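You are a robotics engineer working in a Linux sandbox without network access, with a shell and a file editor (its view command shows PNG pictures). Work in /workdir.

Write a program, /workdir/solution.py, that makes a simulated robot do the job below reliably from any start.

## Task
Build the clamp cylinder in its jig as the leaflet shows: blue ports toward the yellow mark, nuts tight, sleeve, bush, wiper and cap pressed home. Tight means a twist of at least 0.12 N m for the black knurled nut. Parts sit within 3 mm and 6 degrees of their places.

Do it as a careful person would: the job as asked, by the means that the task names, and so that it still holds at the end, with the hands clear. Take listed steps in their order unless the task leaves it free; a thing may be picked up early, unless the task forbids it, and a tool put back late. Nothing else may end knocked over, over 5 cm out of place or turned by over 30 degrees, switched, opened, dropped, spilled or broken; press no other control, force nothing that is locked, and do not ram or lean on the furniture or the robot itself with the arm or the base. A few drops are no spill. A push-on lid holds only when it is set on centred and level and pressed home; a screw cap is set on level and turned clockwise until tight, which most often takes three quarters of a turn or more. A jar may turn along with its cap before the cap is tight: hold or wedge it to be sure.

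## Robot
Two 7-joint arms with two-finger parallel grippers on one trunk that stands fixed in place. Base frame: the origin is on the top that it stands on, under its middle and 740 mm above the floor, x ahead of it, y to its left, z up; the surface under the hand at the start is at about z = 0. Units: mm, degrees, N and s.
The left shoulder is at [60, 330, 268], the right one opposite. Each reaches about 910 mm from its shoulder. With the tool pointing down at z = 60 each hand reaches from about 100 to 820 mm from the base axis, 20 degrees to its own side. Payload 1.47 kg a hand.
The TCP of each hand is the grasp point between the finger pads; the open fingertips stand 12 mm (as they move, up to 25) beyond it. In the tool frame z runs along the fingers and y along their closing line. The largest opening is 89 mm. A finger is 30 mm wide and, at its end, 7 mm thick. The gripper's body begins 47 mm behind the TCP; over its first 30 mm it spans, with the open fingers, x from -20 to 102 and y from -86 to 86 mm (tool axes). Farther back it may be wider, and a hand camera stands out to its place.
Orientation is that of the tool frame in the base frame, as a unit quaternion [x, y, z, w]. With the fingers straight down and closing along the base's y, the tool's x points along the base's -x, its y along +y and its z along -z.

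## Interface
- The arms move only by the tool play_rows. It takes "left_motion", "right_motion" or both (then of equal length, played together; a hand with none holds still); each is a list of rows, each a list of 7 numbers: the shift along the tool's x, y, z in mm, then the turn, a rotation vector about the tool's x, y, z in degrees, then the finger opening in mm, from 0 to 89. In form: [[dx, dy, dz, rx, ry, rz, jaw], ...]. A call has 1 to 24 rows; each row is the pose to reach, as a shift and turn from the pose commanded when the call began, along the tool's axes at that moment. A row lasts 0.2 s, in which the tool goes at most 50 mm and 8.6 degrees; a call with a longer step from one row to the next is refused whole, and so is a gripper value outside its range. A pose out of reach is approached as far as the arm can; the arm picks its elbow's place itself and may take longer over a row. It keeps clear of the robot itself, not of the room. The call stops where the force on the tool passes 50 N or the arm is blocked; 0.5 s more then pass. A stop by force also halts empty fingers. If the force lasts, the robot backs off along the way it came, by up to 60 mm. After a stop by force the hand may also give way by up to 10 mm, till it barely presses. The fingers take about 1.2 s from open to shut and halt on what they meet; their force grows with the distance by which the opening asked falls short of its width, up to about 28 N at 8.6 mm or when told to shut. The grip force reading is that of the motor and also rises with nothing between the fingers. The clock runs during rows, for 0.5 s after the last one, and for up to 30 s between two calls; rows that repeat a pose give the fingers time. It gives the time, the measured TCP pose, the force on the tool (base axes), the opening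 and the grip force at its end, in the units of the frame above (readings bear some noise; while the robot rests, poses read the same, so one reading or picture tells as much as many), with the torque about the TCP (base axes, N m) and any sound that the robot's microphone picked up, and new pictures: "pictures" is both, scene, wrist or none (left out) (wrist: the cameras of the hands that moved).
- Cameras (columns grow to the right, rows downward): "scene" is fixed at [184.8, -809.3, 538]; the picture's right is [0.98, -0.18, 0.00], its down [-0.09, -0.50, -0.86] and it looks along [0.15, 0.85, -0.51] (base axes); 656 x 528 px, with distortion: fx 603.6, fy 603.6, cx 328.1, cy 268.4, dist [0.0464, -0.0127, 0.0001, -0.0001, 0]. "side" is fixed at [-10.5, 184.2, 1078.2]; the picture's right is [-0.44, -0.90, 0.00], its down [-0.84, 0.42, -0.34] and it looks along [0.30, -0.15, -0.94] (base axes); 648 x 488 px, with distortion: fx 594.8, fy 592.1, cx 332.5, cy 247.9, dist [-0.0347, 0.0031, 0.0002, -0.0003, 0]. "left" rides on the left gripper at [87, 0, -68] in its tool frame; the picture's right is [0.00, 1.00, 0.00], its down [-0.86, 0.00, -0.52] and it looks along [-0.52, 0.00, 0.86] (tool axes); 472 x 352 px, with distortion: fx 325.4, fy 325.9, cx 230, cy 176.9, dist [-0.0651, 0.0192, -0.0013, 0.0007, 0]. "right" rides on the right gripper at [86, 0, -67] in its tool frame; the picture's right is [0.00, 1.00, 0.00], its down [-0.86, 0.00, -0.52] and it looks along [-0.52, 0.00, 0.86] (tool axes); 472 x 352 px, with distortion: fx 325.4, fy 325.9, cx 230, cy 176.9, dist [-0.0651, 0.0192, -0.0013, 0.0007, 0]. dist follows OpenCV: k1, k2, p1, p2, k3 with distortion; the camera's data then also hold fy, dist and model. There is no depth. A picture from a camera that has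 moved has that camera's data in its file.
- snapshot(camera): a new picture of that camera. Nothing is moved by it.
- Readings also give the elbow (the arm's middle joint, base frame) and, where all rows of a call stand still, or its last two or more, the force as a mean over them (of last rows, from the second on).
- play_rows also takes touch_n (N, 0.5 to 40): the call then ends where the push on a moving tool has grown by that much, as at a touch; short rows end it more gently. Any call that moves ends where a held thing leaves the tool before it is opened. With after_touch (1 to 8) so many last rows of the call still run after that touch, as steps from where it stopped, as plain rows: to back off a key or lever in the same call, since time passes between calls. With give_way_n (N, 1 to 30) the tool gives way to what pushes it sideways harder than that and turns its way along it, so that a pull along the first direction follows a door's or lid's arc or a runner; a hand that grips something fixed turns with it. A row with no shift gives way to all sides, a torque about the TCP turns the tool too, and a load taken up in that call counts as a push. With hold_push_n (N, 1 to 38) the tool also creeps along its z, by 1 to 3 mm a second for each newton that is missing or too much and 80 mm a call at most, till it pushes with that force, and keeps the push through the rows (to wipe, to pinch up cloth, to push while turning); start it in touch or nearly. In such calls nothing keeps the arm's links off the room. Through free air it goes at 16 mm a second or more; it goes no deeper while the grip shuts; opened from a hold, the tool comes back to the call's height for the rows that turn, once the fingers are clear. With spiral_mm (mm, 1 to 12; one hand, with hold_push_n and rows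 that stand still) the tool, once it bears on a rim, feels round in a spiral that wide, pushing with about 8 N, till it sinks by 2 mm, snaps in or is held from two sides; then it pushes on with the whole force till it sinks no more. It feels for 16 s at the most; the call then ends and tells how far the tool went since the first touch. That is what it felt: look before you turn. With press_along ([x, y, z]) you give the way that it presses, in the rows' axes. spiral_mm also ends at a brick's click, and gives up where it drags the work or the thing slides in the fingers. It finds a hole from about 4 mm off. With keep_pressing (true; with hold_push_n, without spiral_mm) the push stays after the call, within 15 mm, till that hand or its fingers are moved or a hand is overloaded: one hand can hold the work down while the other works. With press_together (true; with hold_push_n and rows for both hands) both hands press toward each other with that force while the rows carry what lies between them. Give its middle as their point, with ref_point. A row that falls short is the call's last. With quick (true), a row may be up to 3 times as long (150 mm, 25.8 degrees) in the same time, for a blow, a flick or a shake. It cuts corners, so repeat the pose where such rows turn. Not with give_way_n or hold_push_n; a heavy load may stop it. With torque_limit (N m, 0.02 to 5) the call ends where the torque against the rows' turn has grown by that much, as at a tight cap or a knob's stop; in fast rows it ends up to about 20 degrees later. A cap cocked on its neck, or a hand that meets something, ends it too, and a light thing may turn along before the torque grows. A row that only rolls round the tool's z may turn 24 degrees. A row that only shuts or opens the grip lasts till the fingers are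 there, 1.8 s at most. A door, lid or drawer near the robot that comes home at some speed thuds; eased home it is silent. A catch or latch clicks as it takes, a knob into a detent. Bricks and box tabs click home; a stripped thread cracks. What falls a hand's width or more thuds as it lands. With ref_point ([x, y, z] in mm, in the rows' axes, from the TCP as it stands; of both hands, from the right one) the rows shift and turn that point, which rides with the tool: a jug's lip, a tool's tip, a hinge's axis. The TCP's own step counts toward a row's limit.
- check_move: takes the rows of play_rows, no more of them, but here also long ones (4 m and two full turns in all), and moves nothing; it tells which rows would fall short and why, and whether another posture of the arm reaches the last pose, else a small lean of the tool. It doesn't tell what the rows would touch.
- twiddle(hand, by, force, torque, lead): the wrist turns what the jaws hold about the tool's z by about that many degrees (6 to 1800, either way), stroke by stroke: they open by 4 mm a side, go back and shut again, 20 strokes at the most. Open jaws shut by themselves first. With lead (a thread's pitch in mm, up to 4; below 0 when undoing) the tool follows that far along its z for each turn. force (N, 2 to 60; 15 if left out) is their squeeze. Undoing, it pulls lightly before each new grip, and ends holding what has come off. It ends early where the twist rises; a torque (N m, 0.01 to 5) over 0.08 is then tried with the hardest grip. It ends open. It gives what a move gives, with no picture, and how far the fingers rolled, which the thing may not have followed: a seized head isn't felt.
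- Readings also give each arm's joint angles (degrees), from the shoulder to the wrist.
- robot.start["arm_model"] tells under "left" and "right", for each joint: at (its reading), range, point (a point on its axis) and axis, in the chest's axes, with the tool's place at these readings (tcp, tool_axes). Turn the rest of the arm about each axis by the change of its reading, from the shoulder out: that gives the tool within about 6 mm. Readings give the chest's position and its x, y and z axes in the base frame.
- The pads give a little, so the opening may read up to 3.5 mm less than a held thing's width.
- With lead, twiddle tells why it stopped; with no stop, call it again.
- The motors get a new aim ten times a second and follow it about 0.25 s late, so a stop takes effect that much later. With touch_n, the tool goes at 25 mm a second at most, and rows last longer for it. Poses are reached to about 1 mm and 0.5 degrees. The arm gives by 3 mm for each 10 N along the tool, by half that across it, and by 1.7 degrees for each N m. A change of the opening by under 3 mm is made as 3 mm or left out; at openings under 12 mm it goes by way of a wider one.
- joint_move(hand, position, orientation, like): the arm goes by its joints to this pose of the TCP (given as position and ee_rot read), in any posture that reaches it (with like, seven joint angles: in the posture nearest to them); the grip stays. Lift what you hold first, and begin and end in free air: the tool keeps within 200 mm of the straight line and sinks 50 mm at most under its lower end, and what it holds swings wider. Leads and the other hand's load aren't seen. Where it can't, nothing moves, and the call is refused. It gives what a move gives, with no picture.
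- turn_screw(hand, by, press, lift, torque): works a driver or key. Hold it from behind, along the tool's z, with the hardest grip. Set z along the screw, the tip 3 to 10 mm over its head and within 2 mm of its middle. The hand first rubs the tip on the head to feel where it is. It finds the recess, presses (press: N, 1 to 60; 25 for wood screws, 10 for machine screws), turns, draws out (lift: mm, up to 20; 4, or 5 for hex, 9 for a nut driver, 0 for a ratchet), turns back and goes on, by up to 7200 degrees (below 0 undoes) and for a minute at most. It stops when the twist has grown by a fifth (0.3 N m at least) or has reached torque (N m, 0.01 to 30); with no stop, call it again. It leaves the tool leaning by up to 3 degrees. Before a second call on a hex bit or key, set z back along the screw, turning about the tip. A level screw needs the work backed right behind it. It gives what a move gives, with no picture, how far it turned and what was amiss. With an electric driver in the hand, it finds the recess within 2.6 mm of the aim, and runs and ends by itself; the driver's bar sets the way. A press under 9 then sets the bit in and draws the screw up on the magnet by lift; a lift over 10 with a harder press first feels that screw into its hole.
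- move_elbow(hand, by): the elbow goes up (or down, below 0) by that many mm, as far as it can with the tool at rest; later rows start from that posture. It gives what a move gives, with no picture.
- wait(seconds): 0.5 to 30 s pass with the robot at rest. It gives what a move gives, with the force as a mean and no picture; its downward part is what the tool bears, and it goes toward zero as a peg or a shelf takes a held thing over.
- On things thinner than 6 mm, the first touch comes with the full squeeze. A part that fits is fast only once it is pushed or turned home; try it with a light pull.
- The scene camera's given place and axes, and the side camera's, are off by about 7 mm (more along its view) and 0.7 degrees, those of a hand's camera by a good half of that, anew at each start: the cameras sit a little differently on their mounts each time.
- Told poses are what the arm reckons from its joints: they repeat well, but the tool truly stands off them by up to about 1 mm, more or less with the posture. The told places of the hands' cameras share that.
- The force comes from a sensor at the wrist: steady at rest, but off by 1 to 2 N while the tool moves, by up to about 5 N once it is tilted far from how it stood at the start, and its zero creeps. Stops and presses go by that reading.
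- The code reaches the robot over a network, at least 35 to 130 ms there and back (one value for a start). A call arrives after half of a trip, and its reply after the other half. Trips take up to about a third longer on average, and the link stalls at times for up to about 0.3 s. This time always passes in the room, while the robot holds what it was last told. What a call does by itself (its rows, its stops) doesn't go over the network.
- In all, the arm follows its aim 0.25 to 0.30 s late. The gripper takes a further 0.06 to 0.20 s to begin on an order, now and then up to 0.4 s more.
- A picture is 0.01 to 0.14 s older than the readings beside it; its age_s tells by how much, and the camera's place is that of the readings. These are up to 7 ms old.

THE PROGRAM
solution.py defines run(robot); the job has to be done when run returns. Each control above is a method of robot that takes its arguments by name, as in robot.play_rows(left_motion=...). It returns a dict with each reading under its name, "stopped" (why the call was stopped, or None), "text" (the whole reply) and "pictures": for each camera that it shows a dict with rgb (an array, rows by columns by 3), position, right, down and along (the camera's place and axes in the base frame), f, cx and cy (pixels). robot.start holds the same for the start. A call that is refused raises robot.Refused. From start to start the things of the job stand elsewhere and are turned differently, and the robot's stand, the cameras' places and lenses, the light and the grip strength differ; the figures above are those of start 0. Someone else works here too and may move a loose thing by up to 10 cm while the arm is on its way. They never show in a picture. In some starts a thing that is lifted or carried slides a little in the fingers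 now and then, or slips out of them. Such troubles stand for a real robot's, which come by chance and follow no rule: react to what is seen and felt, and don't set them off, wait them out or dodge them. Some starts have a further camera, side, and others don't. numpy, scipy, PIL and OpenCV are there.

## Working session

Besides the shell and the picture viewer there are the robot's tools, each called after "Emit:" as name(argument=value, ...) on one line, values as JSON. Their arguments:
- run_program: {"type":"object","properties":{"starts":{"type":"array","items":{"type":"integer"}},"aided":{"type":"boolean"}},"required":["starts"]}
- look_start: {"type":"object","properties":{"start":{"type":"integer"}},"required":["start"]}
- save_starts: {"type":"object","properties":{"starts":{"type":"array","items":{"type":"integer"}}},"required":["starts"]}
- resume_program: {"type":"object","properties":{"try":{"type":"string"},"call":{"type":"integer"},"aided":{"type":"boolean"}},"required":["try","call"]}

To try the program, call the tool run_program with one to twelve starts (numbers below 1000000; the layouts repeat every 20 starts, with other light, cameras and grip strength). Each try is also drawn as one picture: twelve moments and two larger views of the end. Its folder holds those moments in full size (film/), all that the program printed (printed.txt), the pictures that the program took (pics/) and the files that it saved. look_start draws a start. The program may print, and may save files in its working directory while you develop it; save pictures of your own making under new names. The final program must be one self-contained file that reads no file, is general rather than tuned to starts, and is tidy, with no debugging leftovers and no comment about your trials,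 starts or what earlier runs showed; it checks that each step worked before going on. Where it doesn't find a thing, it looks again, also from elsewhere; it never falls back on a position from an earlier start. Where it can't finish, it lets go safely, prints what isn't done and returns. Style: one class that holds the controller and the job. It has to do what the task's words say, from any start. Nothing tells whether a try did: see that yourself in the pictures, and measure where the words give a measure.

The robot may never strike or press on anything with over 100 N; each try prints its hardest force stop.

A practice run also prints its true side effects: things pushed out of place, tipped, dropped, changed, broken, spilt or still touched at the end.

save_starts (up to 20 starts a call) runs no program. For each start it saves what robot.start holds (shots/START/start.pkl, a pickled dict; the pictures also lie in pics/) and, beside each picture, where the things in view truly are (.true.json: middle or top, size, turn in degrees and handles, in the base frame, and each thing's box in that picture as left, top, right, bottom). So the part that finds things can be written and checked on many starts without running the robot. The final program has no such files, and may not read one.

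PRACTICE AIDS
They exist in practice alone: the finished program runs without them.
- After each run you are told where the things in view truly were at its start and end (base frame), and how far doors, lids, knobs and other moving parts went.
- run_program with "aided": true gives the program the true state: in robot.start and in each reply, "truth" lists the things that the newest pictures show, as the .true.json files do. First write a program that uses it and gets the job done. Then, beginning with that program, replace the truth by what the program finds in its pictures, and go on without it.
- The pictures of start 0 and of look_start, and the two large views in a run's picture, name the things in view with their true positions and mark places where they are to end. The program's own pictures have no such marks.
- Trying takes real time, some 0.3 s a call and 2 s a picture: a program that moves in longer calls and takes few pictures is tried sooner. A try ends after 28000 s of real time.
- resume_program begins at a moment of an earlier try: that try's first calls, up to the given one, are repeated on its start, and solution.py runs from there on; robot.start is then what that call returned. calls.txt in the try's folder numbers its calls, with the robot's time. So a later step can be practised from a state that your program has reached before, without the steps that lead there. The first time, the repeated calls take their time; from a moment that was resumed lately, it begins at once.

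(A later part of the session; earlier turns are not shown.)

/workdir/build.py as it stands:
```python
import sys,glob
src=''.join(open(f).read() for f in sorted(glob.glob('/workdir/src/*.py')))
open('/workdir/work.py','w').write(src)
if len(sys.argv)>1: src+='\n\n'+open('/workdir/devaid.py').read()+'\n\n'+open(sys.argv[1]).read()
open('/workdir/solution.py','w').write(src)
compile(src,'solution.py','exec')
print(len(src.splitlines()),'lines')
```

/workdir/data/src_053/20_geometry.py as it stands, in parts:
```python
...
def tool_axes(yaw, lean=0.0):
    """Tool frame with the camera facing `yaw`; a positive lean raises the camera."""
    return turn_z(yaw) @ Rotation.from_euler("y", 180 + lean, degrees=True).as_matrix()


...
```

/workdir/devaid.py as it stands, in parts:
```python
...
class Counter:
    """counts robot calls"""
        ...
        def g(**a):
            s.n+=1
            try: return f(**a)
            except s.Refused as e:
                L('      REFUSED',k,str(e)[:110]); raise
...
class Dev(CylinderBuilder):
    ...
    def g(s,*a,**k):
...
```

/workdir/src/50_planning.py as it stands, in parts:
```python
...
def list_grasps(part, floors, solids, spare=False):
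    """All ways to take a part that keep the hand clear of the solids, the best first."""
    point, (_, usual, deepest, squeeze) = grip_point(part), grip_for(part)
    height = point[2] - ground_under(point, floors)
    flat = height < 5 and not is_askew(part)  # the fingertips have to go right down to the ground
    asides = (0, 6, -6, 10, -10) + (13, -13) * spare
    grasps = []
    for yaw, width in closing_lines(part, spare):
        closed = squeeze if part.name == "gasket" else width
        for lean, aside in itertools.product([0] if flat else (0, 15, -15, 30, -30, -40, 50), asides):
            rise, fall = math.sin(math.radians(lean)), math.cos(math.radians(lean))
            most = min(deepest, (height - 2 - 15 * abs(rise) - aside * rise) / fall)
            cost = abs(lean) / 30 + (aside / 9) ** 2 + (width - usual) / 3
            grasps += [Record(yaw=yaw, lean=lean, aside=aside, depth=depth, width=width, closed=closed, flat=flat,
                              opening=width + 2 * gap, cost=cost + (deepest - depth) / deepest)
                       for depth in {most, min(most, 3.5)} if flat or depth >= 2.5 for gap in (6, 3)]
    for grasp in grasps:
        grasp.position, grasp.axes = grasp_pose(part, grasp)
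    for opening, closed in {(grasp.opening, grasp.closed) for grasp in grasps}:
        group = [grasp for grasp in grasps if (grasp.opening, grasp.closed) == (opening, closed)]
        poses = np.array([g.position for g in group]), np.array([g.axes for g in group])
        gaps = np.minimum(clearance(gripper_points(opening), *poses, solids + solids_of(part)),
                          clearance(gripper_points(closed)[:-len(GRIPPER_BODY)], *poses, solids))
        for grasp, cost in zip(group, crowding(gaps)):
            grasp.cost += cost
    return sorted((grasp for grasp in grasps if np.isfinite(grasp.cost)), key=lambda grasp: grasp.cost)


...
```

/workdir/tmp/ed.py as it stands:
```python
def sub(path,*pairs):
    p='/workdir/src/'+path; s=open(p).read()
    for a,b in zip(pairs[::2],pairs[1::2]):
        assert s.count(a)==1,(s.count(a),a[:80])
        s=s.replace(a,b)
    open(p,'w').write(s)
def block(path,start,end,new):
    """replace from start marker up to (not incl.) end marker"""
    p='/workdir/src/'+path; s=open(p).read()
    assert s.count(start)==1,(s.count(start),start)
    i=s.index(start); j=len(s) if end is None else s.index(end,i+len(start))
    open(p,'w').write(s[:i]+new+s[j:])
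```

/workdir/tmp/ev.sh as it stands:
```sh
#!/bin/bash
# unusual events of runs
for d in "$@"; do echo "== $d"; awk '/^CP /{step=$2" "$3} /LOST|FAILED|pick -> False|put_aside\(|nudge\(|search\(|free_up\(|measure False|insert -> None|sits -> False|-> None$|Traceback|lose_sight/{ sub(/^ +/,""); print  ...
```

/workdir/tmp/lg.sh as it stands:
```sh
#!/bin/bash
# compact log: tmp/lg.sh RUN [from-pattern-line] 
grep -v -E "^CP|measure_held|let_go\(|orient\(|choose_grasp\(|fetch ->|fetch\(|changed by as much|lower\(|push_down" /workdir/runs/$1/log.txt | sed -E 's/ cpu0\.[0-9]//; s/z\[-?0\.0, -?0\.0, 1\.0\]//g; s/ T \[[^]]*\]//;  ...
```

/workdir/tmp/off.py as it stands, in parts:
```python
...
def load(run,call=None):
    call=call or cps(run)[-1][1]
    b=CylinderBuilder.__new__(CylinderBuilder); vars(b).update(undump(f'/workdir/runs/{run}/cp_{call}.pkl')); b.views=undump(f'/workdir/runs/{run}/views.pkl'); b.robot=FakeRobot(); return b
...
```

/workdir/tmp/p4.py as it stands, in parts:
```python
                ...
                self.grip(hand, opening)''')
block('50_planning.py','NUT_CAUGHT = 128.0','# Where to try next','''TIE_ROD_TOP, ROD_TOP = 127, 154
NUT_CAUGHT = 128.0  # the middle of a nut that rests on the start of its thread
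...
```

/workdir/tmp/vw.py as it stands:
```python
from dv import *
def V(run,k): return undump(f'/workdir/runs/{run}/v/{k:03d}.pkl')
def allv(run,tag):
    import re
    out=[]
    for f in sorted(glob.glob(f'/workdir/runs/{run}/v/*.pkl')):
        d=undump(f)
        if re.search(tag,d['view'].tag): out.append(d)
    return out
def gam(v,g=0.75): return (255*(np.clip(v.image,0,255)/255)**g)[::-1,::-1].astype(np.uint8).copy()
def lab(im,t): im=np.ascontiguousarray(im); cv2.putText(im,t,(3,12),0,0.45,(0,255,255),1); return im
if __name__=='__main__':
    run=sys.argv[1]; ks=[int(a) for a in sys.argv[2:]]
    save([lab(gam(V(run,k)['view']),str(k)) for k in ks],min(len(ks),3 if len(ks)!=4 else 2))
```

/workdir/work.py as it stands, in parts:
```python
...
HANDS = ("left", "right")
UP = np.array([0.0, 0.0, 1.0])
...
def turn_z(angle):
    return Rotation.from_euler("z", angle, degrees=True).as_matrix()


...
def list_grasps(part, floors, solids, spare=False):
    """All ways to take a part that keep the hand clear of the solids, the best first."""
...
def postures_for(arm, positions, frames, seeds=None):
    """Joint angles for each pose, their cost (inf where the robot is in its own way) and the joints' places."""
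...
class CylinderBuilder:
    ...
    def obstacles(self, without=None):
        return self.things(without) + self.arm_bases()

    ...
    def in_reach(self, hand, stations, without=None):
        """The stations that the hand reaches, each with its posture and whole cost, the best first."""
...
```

```bash
cd /workdir; tmp/lg.sh 057_start58 2>/dev/null | head -120 | cut -c1-190
```

```text
install(nut) t832
orient -> True
choose_grasp -> grasp(right yaw324 lean0 aside-6 d5.3 o28 c0.9)
pick(nut@[ 691.1 -141.2 7.3] z[-0.81, 0.59, 0.01], grasp(right yaw324 lean0 aside-6 d5.3 o28 c0.9)) t832
look 0 right nut[-21.3, 21.8, 122.0]t0 nut[-21.3, -22.2, 122.0]t0
measure True nut@[ 689.8 -140.6 7.5] z[-0.8, 0.6, 0.0] m0.78 n45 err [99. 99. 99.]
look 1 right nut[-21.3, 21.8, 122.0]t0 nut[-21.3, -22.2, 122.0]t0
measure True nut@[ 690.1 -140.6 7.7] z[-0.8, 0.59, 0.0] m0.77 n59 err [99. 99. 99.]
feel->True to [ 685.2 -137. 27.7] t 844.8 [ 685.4 -137.3 27.1] e [ 0.2 -0.3 -0.6] F [-0.6, -0.4, 0.0] w 27.9 
pick -> True
insert(nut) t848
SLIDE nut w 16.1 16.1 [0. 0. 0.] [0. 0. 0.]
feel->False to [575.9 9.2 129.9] t 858.4 [575.8 8.8 140.6] e [-0.6 -0.4 0.8] F [-0.1, -2.1, 0.6] w 16.1 
feel->True to [576.2 8. 129.9] t 861.6 [575.8 8. 129.9] e [-0.4 0. 0. ] F [-1.1, -0.9, -1.8] w 16.1 
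insert -> nut@[571.3 28.3 122. ] 
sits(nut, nut@[571.3 28.3 122. ] ) t865
look 2 right nut[-21.3, 21.8, 122.0]t0 nut[-21.3, -22.2, 122.0]t0
SIGHT nut v 2 m0.74 t0 [-1.6 -0.4 -1.5] true [-43.3 -0.3 0. ] 0 -> (np.True_, 0)
sits -> False
orient -> True
orient -> True
move_aside(nut@[569.7 27.8 120.5] z[-0.0, 0.0, -1.0]) t872
choose_grasp -> grasp(right yaw120 lean-30 aside-6 d4.0 o28 c2.3) cpu40.6
pick(nut@[569.7 27.8 120.5] z[-0.0, 0.0, -1.0], grasp(right yaw120 lean-30 aside-6 d4.0 o28 c2.3)) t872
look 3 right nut[-21.3, 21.8, 122.0]t0 nut[-21.3, -22.2, 122.0]t0
measure True nut@[571.4 27.9 118.9] z[0.0, 0.0, -1.0] m0.83 n37 err [43.4 -0.1 -3.1]
look 4 right nut[-21.3, 21.8, 122.0]t0 nut[-21.3, -22.2, 122.0]t0
measure True nut@[571.4 27.3 120.6] z[-0.0, -0.0, -1.0] m0.80 n64 err [43.4 -0.7 -1.4]
feel->True to [579.4 13.6 141. ] t 915.7 [579.5 13.6 141.9] e [ 0.1 -0. 0.9] F [-0.1, -0.2, -0.6] w 27.5 
pick -> True
put_aside() t919
feel->True to [ 468.4 -115.6 27.2] t 929.0 [ 468.6 -115.1 27.7] e [0.2 0.5 0.5] F [-1.4, -0.9, -0.6] w 15.2 
move_aside -> True cpu41.1
orient -> True
choose_grasp -> grasp(right yaw330 lean0 aside-6 d5.8 o28 c0.7)
pick(nut@[ 450.3 -104.4 7.8] z[-0.86, 0.5, 0.0], grasp(right yaw330 lean0 aside-6 d5.8 o28 c0.7)) t932
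look 5 right nut[-21.3, 21.8, 122.0]t0 nut[-21.3, -22.2, 122.0]t0
measure True nut@[ 449.7 -105.2 7.6] z[-0.88, 0.47, 0.0] m0.78 n45 err [99. 99. 99.]
look 6 right nut[-21.3, 21.8, 122.0]t0 nut[-21.3, -22.2, 122.0]t0
measure True nut@[ 449.5 -105. 7.5] z[-0.88, 0.48, -0.0] m0.78 n59 err [99. 99. 99.]
feel->True to [ 444.2 -102.1 27. ] t 944.1 [ 444.4 -102.3 27. ] e [ 0.2 -0.2 0. ] F [-0.3, 0.1, 0.0] w 27.5 
pick -> True
insert(nut) t947
SLIDE nut w 14.7 14.7 [0. 0. 0.] [0. 0. 0.]
feel->False to [575.9 9.1 129.6] t 958.6 [576.1 8.3 132.5] e [ 0.1 -0.3 1. ] F [-1.4, -3.9, 1.1] w 14.7 
insert -> nut@[571.3 28.3 122. ] 
sits(nut, nut@[571.3 28.3 122. ] ) t961
look 7 right nut[-21.3, 21.8, 122.0]t0 nut[-21.3, -22.2, 122.0]t0
SIGHT nut v 7 m0.78 t0 [-1.6 -0.3 4.7] true [-43.3 -0.3 0. ] 0 -> (0, 0)
sits -> True
run_down(nut@[571.3 28.3 122. ] ) t969
over_nut(nut@[571.3 28.3 122. ] , 128.00) t969
station([[[571.3 28.3 149. ],arr,22,0],[[571.3 28.3 149. ],arr,22,0]]) t969
station -> {position=[570.8 28. 149. ] opening=22 cost=0.14 hand=right}
feel->True to [570.8 28. 149. ] t 979.8 [570.5 28.1 149.4] e [-0.3 0.1 0.4] F [-0.1, 0.1, -0.3] w 21.6 
over_nut -> right
install(nut) t1055
orient -> True
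move_aside(nut@[798.5 78.2 7.6] z[-0.99, 0.16, 0.02]) t1055
move_aside -> False cpu4.3
free_up(nut@[798.5 78.2 7.6] z[-0.99, 0.16, 0.02]) t1055
free_up -> False cpu9.3
look_closer(nut@[798.5 78.2 7.6] z[-0.99, 0.16, 0.02]) t1055
look 8 left nut[-21.3, 21.8, 122.0]t0 nut[-21.3, -22.2, 122.0]t0
look_closer -> view8
measure True nut@[797.4 78.2 7.5] z[-0.99, 0.16, 0.02] m0.88 n37 err [-0.6 0.2 0.5]
orient -> True
move_aside(nut@[797.4 78.2 7.5] z[-0.99, 0.16, 0.02]) t1080
move_aside -> False cpu4.2
free_up(nut@[797.4 78.2 7.5] z[-0.99, 0.16, 0.02]) t1080
free_up -> False cpu8.3
look_closer(nut@[797.4 78.2 7.5] z[-0.99, 0.16, 0.02]) t1080
look 9 left nut[-21.3, 21.8, 122.0]t0 nut[-21.3, -22.2, 122.0]t0
look_closer -> view9
measure True nut@[797.4 78.2 7.6] z[-0.99, 0.15, 0.02] m0.88 n37 err [-0.6 0.2 0.6]
orient -> True
move_aside(nut@[797.4 78.2 7.6] z[-0.99, 0.15, 0.02]) t1096
move_aside -> False cpu4.2
free_up(nut@[797.4 78.2 7.6] z[-0.99, 0.15, 0.02]) t1096
free_up -> False cpu8.8
look_closer(nut@[797.4 78.2 7.6] z[-0.99, 0.15, 0.02]) t1096
look 10 left nut[-21.3, 21.8, 122.0]t0 nut[-21.3, -22.2, 122.0]t0
look_closer -> view10
measure True nut@[797.4 78.1 7.6] z[-0.99, 0.15, 0.02] m0.88 n37 err [-0.6 0.1 0.6]
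orient -> True
move_aside(nut@[797.4 78.1 7.6] z[-0.99, 0.15, 0.02]) t1114
move_aside -> False cpu4.8
free_up(nut@[797.4 78.1 7.6] z[-0.99, 0.15, 0.02]) t1114
free_up -> False cpu9.4
look_closer(nut@[797.4 78.1 7.6] z[-0.99, 0.15, 0.02]) t1114
look 11 left nut[-21.3, 21.8, 122.0]t0 nut[-21.3, -22.2, 122.0]t0
look_closer -> view11
measure True nut@[798.1 78.2 7.6] z[-0.99, 0.17, 0.02] m0.88 n37 err [0.1 0.2 0.6]
orient -> True
move_aside(nut@[798.1 78.2 7.6] z[-0.99, 0.17, 0.02]) t1135
choose_grasp -> grasp(right yaw250 lean50 aside-13 d3.5 o34 c9.0) cpu3.1
pick(nut@[798.1 78.2 7.6] z[-0.99, 0.17, 0.02], grasp(right yaw250 lean50 aside-13 d3.5 o34 c9.0)) t1135
look 12 right nut[-21.3, 21.8, 122.0]t0 nut[-21.3, -22.2, 122.0]t0
measure True nut@[797.3 77.1 7.5] z[-0.99, 0.17, 0.0] m0.89 n42 err [-0.7 -0.9 0.5]
look 13 right nut[-21.3, 21.8, 122.0]t0 nut[-21.3, -22.2, 122.0]t0
measure True nut@[797.2 76.9 7.2] z[-0.99, 0.17, 0.01] m0.92 n56 err [-0.8 -1.1 0.2]
feel->True to [794.4 69.1 31.2] t 1154.7 [794. 68.8 31.2] e [-0.4 -0.3 0. ] F [0.2, 0.2, -0.1] w 34.1 
pick -> True
put_aside() t1158
feel->False to [ 466.1 -103.6 28.4] t 1167.8 [ 466.4 -103.1 30.7] e [-0.1 0.4 1. ] F [0.6, -0.6, 2.2] w 20.5 
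move_aside -> True cpu4.0
orient -> True
choose_grasp -> grasp(left yaw307 lean-40 aside10 d3.4 o28 c3.4) cpu1.8
pick(nut@[ 455.4 -109.5 7.8] z[-0.6, 0.8, 0.0], grasp(left yaw307 lean-40 aside10 d3.4 o28 c3.4)) t1171
look 14 left nut[-21.3, 21.8, 122.0]t0 nut[-21.3, -22.2, 122.0]t0
measure True nut@[ 455.5 -109.8 7.6] z[-0.51, 0.86, 0.01] m0.85 n41 err [0.5 0.2 0.6]
look 15 left nut[-21.3, 21.8, 122.0]t0 nut[-21.3, -22.2, 122.0]t0
measure True nut@[ 454.3 -109.2 7. ] z[-0.48, 0.87, 0.02] m0.93 n62 err [-0.7 0.8 0. ]
feel->True to [ 451.2 -103.6 30.2] t 1194.4 [ 451.5 -104. 30.7] e [ 0.3 -0.4 0.5] F [0.3, 1.5, 3.1] w 27.5 
pick -> True
insert(nut) t1198
SLIDE nut w 14.7 14.7 [0. 0. 0.] [0. 0. 0.]
feel->False to [583.5 92.9 130.7] t 1212.2 [583.6 92.5 135.3] e [ 0. -0. 1.] F [0.3, -1.7, 4.5] w 14.7 
insert -> nut@[571.2 72.3 122. ] 
sits(nut, nut@[571.2 72.3 122. ] ) t1216
```

```bash
cd /workdir; cat tmp/off.py; grep ^CP runs/057_start58/log.txt; tmp/ev.sh 057_start58 | tail -12; grep -n "pick(\|station ->" runs/057_start58/log.txt | tail -14 | cut -c1-170
```

```text
from vw import *
import re
class FakeRobot:
    class Refused(Exception): pass
    start={}
def cps(run): return [(m.group(1),int(m.group(2))) for m in re.finditer(r'^CP (.*) call (\d+)',open(f'/workdir/runs/{run}/log.txt').read(),re.M)]
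def load(run,call=None):
    call=call or cps(run)[-1][1]
    b=CylinderBuilder.__new__(CylinderBuilder); vars(b).update(undump(f'/workdir/runs/{run}/cp_{call}.pkl')); b.views=undump(f'/workdir/runs/{run}/views.pkl'); b.robot=FakeRobot(); return b
def topmap(b,c,half=120,sc=3,z=10):
    vs=best_views(b.views,at_height(c,z),2)
    ims=[]
    for v in vs:
        im=rect(v,at_height(c,z),(0,-1,0),(1,0,0),half,sc,0)
        A,B=np.meshgrid(np.arange(-half,half,1/sc),np.arange(half,-half,-1/sc)); P=np.array([c[0]+B,c[1]-A]).transpose(1,2,0)
        for s in b.obstacles()[1:]:
            if distances(np.array(c),[s])[0]<1.5*half:
                m=(distances(P,[s])[...,0]<0).astype(np.uint8); cs,_=cv2.findContours(m,cv2.RETR_LIST,cv2.CHAIN_APPROX_NONE); cv2.drawContours(im,cs,-1,(0,255,0),1)
        ims.append(im)
    return ims
CP nut call 483 t 832.4
CP nut call 586 t 1054.8
CP bush call 745 t 1524.3
CP wiper call 786 t 1588.1
CP cap call 827 t 1647.7
== 057_start58
[nut call] sits -> False cpu0.1
[nut call] put_aside() t919
[nut call] free_up(nut@[798.5  78.2   7.6] z[-0.99, 0.16, 0.02]) t1055
[nut call] free_up(nut@[797.4  78.2   7.5] z[-0.99, 0.16, 0.02]) t1080
[nut call] free_up(nut@[797.4  78.2   7.6] z[-0.99, 0.15, 0.02]) t1096
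[nut call] free_up(nut@[797.4  78.1   7.6] z[-0.99, 0.15, 0.02]) t1114
[nut call] put_aside() t1158
200:        station -> {position=[527.8  72.4 143.5] opening=22 cost=0.00 hand=left} cpu0.1
208:        station -> {position=[571.9  28.5 143.5] opening=22 cost=0.00 hand=left} cpu0.1
216:        station -> {position=[571.8  72.5 143.5] opening=22 cost=0.06 hand=left} cpu0.1
224:        station -> {position=[527.9  28.4 143.5] opening=22 cost=0.07 hand=left} cpu0.1
232:        station -> {position=[527.8  72.4 143.5] opening=22 cost=0.00 hand=left} cpu0.1
240:        station -> {position=[571.9  28.5 143.5] opening=22 cost=0.00 hand=left} cpu0.1
248:        station -> {position=[571.8  72.5 143.5] opening=22 cost=0.06 hand=left} cpu0.1
256:        station -> {position=[527.9  28.4 143.5] opening=22 cost=0.07 hand=left} cpu0.1
268:    pick(bush@[618.  -41.5  11.1] z[-0.0, 0.0, 1.0], grasp(right yaw210 lean0 aside0 d4.0 o38 c0.0)) t1524
286:    station -> {position=[548.7  50.  149.5] opening=14 cost=0.02 hand=right} cpu0.1
299:    pick(wiper@[838.3  12.7  29.3] z[0.0, 0.0, 1.0], grasp(right yaw240 lean50 aside-10 d3.5 o35 c5.1)) t1588
318:    station -> {position=[548.7  50.  157.5] opening=14 cost=0.04 hand=right} cpu0.1
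330:    pick(cap@[657.2  79.6   8.6] z[0.0, 0.0, 1.0], grasp(left yaw165 lean0 aside0 d5.0 o28 c0.0)) t1648
348:    station -> {position=[549.8  50.4 184.8] opening=0 cost=0.01 hand=left} cpu0.1
```

```bash
cd /workdir; cat tmp/vw.py; python3 tmp/vw.py 057_start58 8 9 12 13
```

```text
from dv import *
def V(run,k): return undump(f'/workdir/runs/{run}/v/{k:03d}.pkl')
def allv(run,tag):
    import re
    out=[]
    for f in sorted(glob.glob(f'/workdir/runs/{run}/v/*.pkl')):
        d=undump(f)
        if re.search(tag,d['view'].tag): out.append(d)
    return out
def gam(v,g=0.75): return (255*(np.clip(v.image,0,255)/255)**g)[::-1,::-1].astype(np.uint8).copy()
def lab(im,t): im=np.ascontiguousarray(im); cv2.putText(im,t,(3,12),0,0.45,(0,255,255),1); return im
if __name__=='__main__':
    run=sys.argv[1]; ks=[int(a) for a in sys.argv[2:]]
    save([lab(gam(V(run,k)['view']),str(k)) for k in ks],min(len(ks),3 if len(ks)!=4 else 2))
```

View /workdir/tmp/a.png

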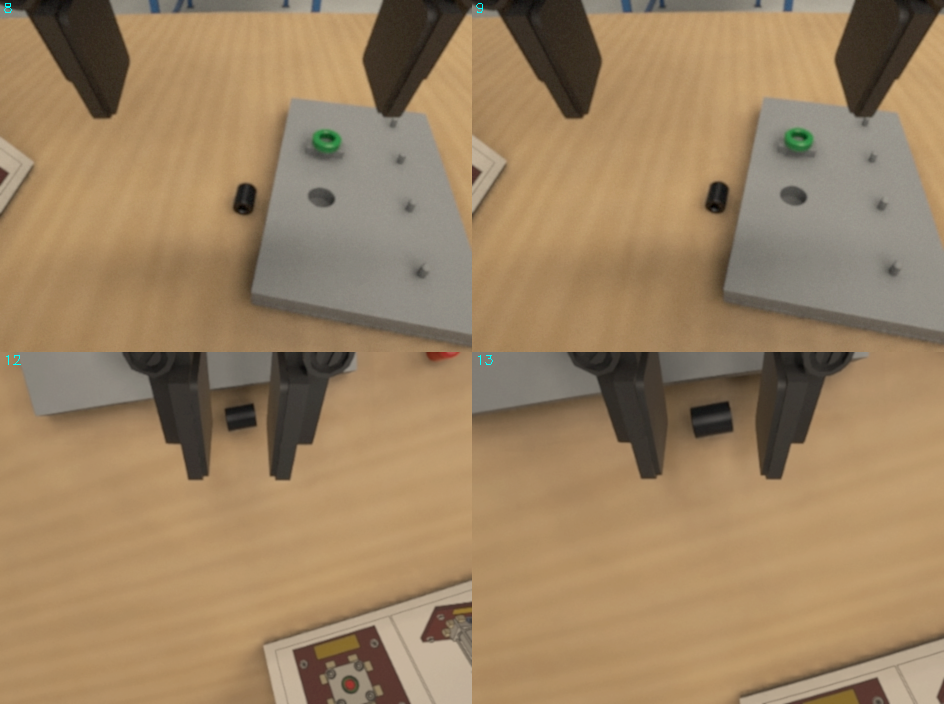

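```bash
cd /workdir/tmp; cat ../src/20_geometry.py; cat > t40.py <<'E'
from off import *
b=load('057_start58',586)
p=[p for p in b.loose if p.name=='nut'][0]
print(p.position,p.axes[:,2])
for f in b.furniture.floors: print(np.round(f,1))
G=list_grasps(p,b.furniture.floors,b.obstacles(p),True)
print(len(G))
from collections import Counter
print(sorted(Counter((round(g.yaw)%360,g.lean) for g in G).items()))
for h in HANDS:
    o=b.in_reach(h,G,p); print(h,len(o),[(round(g.yaw)%360,g.lean,g.aside,round(g.cost,1)) for g in o[:10]])
    fr=[(y,l) for y in range(0,360,15) for l in (0,15,-15,30,-30,-40,50)]
    F=np.array([tool_axes(*t) for t in fr]); P=p.position-F[:,:,2]*20
    c=postures_for(b.arms[h],P,F)[1]; c2=postures_for(b.arms[h],P+UP*70,F)[1]
    print([(t,round(x,1),round(y,1)) for t,x,y in zip(fr,c,c2) if np.isfinite(x)])
E
python3 t40.py
```

```text
# ---------------------------------------------------------------- geometry

def wrap(angle, period=360.0):
    return (angle + period / 2) % period - period / 2


def unit(vector):
    return np.asarray(vector, float) / np.linalg.norm(vector, axis=-1, keepdims=True)


def heading(angle):
    return np.array([math.cos(math.radians(angle)), math.sin(math.radians(angle)), 0.0])


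def bearing(vector):
    return math.degrees(math.atan2(vector[1], vector[0]))


def turn_z(angle):
    return Rotation.from_euler("z", angle, degrees=True).as_matrix()


def at_height(point, z):
    return np.array([point[0], point[1], z], float)


def apart(a, b):
    """Distance between two points, seen from above."""
    return math.hypot(a[0] - b[0], a[1] - b[1])


def tool_axes(yaw, lean=0.0):
    """Tool frame with the camera facing `yaw`; a positive lean raises the camera."""
    return turn_z(yaw) @ Rotation.from_euler("y", 180 + lean, degrees=True).as_matrix()


def finger_reach(opening):
    """How far the fingertips stand beyond the TCP: they swing on 55 mm links."""
    return math.sqrt(55.0 ** 2 - ((opening - 18.0) / 2) ** 2) - 29.7


def box(xs, ys, zs):
    return np.array([[x, y, z] for x in xs for y in ys for z in zs], float)


def circle(radius, z=0.0, count=48):
    angles = np.arange(count) * 2 * np.pi / count
    return np.c_[radius * np.cos(angles), radius * np.sin(angles), np.full(count, z)]


def cylinder(radius, low, high, count=48):
    return np.vstack([circle(radius, low, count), circle(radius, high, count)])


# ---------------------------------------------------------------- arm kinematics

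def forward_kinematics(arm, angles):
    """Joint places, joint axes, TCP and tool axes for each row of joint angles."""
    turn, shift = np.tile(np.eye(3), (len(angles), 1, 1)), np.tile(arm.chest, (len(angles), 1))
    places, axes = [], []
    for k, (point, axis) in enumerate(zip(arm.point, arm.axis)):
        places.append(turn @ point + shift)
        axes.append(turn @ axis)
        step = Rotation.from_rotvec(np.outer(angles[:, k] - arm.at[k], axis), degrees=True)
        turn = turn @ step.as_matrix()
        shift = places[-1] - turn @ point
    return np.stack(places, 1), np.stack(axes, 1), turn @ arm.tcp + shift, turn @ arm.tool


def posture_cost(arm, angles):
    """Cost and its gradient: the elbow likes to be up, and every joint off its stops."""
    weights = np.array([0, 0, 1, 0, 0.3, 0, 0.1]) / 90.0 ** 2
    low = np.maximum(arm.range[:, 0] + 25 - angles, 0) / 15
    high = np.maximum(angles - arm.range[:, 1] + 25, 0) / 15
    cost = (weights * angles ** 2 + low ** 2 + high ** 2).sum(1)
    return cost, 2 * weights * angles + 2 * (high - low) / 15


def inverse_kinematics(arm, positions, frames, seeds=None):
    """Joint angles for each pose, their cost (inf where out of reach) and the joints' places."""
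    if seeds is None:
        sense = arm.axis[0, 2]
        out = positions - 200 * frames[:, :, 2] - arm.point[0]
        azimuth = np.degrees(np.arctan2(out[:, 1], out[:, 0]))
        yaw = np.degrees(np.arctan2(-frames[:, 0, 1], frames[:, 1, 1]))
        seeds = np.tile([0.0, 5, 0, 110, 0, 70, 0], (len(positions), 1))
        seeds[:, 0] = sense * azimuth
        seeds[:, 6] = np.clip(wrap(sense * (azimuth - yaw) - 180), -160, 160)
    angles = np.array(seeds, float)
    for step in range(41):
        places, axes, tcp, tool = forward_kinematics(arm, angles)
        twist = Rotation.from_matrix(frames @ tool.transpose(0, 2, 1)).as_rotvec()
        error = np.c_[(positions - tcp) / 250, twist]
        if step == 40:
            break
        jacobian = np.concatenate([np.cross(axes, tcp[:, None] - places) / 250, axes], 2)
        normal = jacobian.transpose(0, 2, 1) @ jacobian + 2e-3 * np.eye(6)
        drift = np.clip(-posture_cost(arm, angles)[1] * (8.0 if step < 32 else 0.0), -0.15, 0.15)
        wanted = error - np.einsum("nji,nj->ni", jacobian, drift)
        change = np.degrees(drift + (jacobian @ np.linalg.solve(normal, wanted[..., None]))[..., 0])
        change *= np.minimum(1, 20 / (np.abs(change).max(1, keepdims=True) + 1e-9))
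        angles = np.clip(angles + change, arm.range[:, 0] + 3, arm.range[:, 1] - 3)
    cost = np.where(np.linalg.norm(error, axis=1) < 0.004, posture_cost(arm, angles)[0], np.inf)
    return angles, cost, places


[798.52  78.15   7.6 ] [-0.99  0.16  0.02]
[   0    0    0 5000 5000    0    0    0]
[549.3  42.7  90.1  67.5  70.    0.    0.   10. ]
[233.4 -47.7 -20.8  85.  135.    0.    0.   18. ]
[806.3 -10.7 -12.4 105.   65.    0.    0.   18. ]
394
[((41, -15), 2), ((41, 0), 4), ((51, -30), 3), ((51, -15), 6), ((51, 0), 8), ((61, -30), 8), ((61, -15), 9), ((61, 0), 12), ((61, 50), 4), ((71, -30), 8), ((71, -15), 10), ((71, 0), 16), ((71, 50), 4), ((81, -30), 8), ((81, -15), 10), ((81, 0), 16), ((91, -30), 8), ((91, -15), 10), ((91, 0), 12), ((101, -30), 2), ((101, -15), 8), ((101, 0), 12), ((111, -30), 1), ((111, -15), 3), ((111, 0), 6), ((121, 0), 2), ((221, 0), 4), ((221, 15), 2), ((231, 0), 8), ((231, 15), 6), ((231, 30), 3), ((241, 0), 12), ((241, 15), 9), ((241, 30), 8), ((251, -40), 1), ((251, 0), 16), ((251, 15), 10), ((251, 30), 8), ((251, 50), 4), ((261, -40), 4), ((261, 0), 16), ((261, 15), 10), ((261, 30), 8), ((261, 50), 4), ((271, 0), 12), ((271, 15), 10), ((271, 30), 8), ((271, 50), 1), ((281, 0), 12), ((281, 15), 8), ((281, 30), 6), ((291, 0), 6), ((291, 15), 3), ((291, 30), 1), ((301, 0), 2)]
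left 0 []
[((0, -15), np.float64(1.9), np.float64(2.0)), ((0, -30), np.float64(0.6), np.float64(0.5)), ((0, -40), np.float64(0.3), np.float64(0.3)), ((15, -15), np.float64(2.0), np.float64(inf)), ((15, -30), np.float64(0.9), np.float64(0.9)), ((15, -40), np.float64(0.5), np.float64(0.3)), ((30, -30), np.float64(1.4), np.float64(1.4)), ((30, -40), np.float64(1.1), np.float64(1.0)), ((45, -40), np.float64(1.9), np.float64(1.8)), ((105, 30), np.float64(1.7), np.float64(1.6)), ((105, 50), np.float64(1.4), np.float64(1.2)), ((120, 30), np.float64(1.0), np.float64(1.0)), ((120, 50), np.float64(0.6), np.float64(0.4)), ((135, 15), np.float64(1.7), np.float64(1.7)), ((135, 30), np.float64(0.5), np.float64(0.4)), ((135, 50), np.float64(0.3), np.float64(0.3)), ((150, 15), np.float64(1.5), np.float64(1.5)), ((150, 30), np.float64(0.2), np.float64(0.1)), ((150, 50), np.float64(0.1), np.float64(0.1)), ((165, 15), np.float64(1.5), np.float64(1.5)), ((165, 30), np.float64(0.1), np.float64(0.0)), ((165, 50), np.float64(0.0), np.float64(0.0)), ((180, 15), np.float64(1.6), np.float64(1.6)), ((180, 30), np.float64(0.3), np.float64(0.2)), ((180, 50), np.float64(0.2), np.float64(0.2)), ((195, 15), np.float64(1.7), np.float64(inf)), ((195, 30), np.float64(0.7), np.float64(0.7)), ((195, 50), np.float64(0.3), np.float64(0.3)), ((210, 30), np.float64(1.3), np.float64(1.3)), ((210, 50), np.float64(1.0), np.float64(0.8)), ((225, 50), np.float64(1.9), np.float64(1.7)), ((285, -30), np.float64(1.7), np.float64(1.7)), ((285, -40), np.float64(1.5), np.float64(1.4)), ((300, -30), np.float64(1.1), np.float64(1.1)), ((300, -40), np.float64(0.8), np.float64(0.6)), ((315, -15), np.float64(1.9), np.float64(2.0)), ((315, -30), np.float64(0.7), np.float64(0.7)), ((315, -40), np.float64(0.3), np.float64(0.2)),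 ((330, -15), np.float64(2.3), np.float64(2.5)), ((330, -30), np.float64(0.5), np.float64(0.5)), ((330, -40), np.float64(0.3), np.float64(0.3)), ((345, -15), np.float64(3.4), np.float64(3.6)), ((345, -30), np.float64(0.7), np.float64(0.6)), ((345, -40), np.float64(0.3), np.float64(0.3))]
right 0 []
[((0, -40), np.float64(1.8), np.float64(1.6)), ((15, -40), np.float64(1.5), np.float64(1.3)), ((30, -40), np.float64(1.7), np.float64(1.6)), ((45, -40), np.float64(1.5), np.float64(1.3)), ((60, -40), np.float64(1.8), np.float64(1.7)), ((180, 50), np.float64(1.4), np.float64(1.1)), ((195, 50), np.float64(0.9), np.float64(0.6)), ((210, 30), np.float64(1.7), np.float64(1.6)), ((210, 50), np.float64(0.7), np.float64(0.4)), ((225, 50), np.float64(1.0), np.float64(0.7)), ((240, 50), np.float64(1.5), np.float64(1.2))]
```

```bash
cd /workdir/tmp; python3 - <<'E'
from ed import *
sub('50_planning.py','''    asides = (0, 6, -6, 10, -10) + (13, -13) * spare
''','''    leans = [0] if flat else (0, 15, -15, 30, -30, -40, 50) + (40, 60, -50) * spare
    asides = (0, 6, -6, 10, -10) + (13, -13) * spare
''','''itertools.product([0] if flat else (0, 15, -15, 30, -30, -40, 50), asides)''','''itertools.product(leans, asides)''')
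E
cd ..; python3 build.py; cd tmp; cat > t40.py <<'E'
from off import *
b=load('057_start58',586)
p=[p for p in b.loose if p.name=='nut'][0]
p0=p.position.copy(); a0=p.axes.copy()
rng=np.random.default_rng(0)
for k in range(6):
    p.position=p0+[*rng.normal(0,1.2,2),0]; p.axes=turn_z(rng.normal(0,2))@a0
    t=time.time(); G=list_grasps(p,b.furniture.floors,b.obstacles(p),True); t=time.time()-t
    print(p.position,len(G),round(t,1))
    for h in HANDS:
        o=b.in_reach(h,G,p); print('  ',h,len(o),[(round(g.yaw)%360,g.lean,g.aside,round(float(g.cost),1)) for g in o[:6]])
E
python3 t40.py
```

```text
2177 lines
[798.67  78.     7.6 ] 429 2.9
   left 0 []
   right 0 []
[798.64  77.51   7.6 ] 404 2.9
   left 0 []
   right 0 []
[800.08  79.29   7.6 ] 495 2.8
   left 0 []
   right 2 [(249, 50, -13, 8.7), (249, 50, -13, 9.2)]
[797.    77.41   7.6 ] 375 3.0
   left 0 []
   right 5 [(251, 50, -13, 9.2), (251, 50, -13, 9.6), (241, 40, -13, 10.1), (241, 40, -13, 10.8), (241, 40, -13, 11.2)]
[795.73  77.89   7.6 ] 380 3.2
   left 0 []
   right 2 [(248, 50, -13, 9.5), (238, 40, -13, 10.1)]
[797.64  77.5    7.6 ] 376 2.9
   left 0 []
   right 5 [(250, 50, -13, 9.2), (250, 50, -13, 9.6), (240, 40, -13, 10.1), (240, 40, -13, 10.1), (240, 40, -13, 10.5)]
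```

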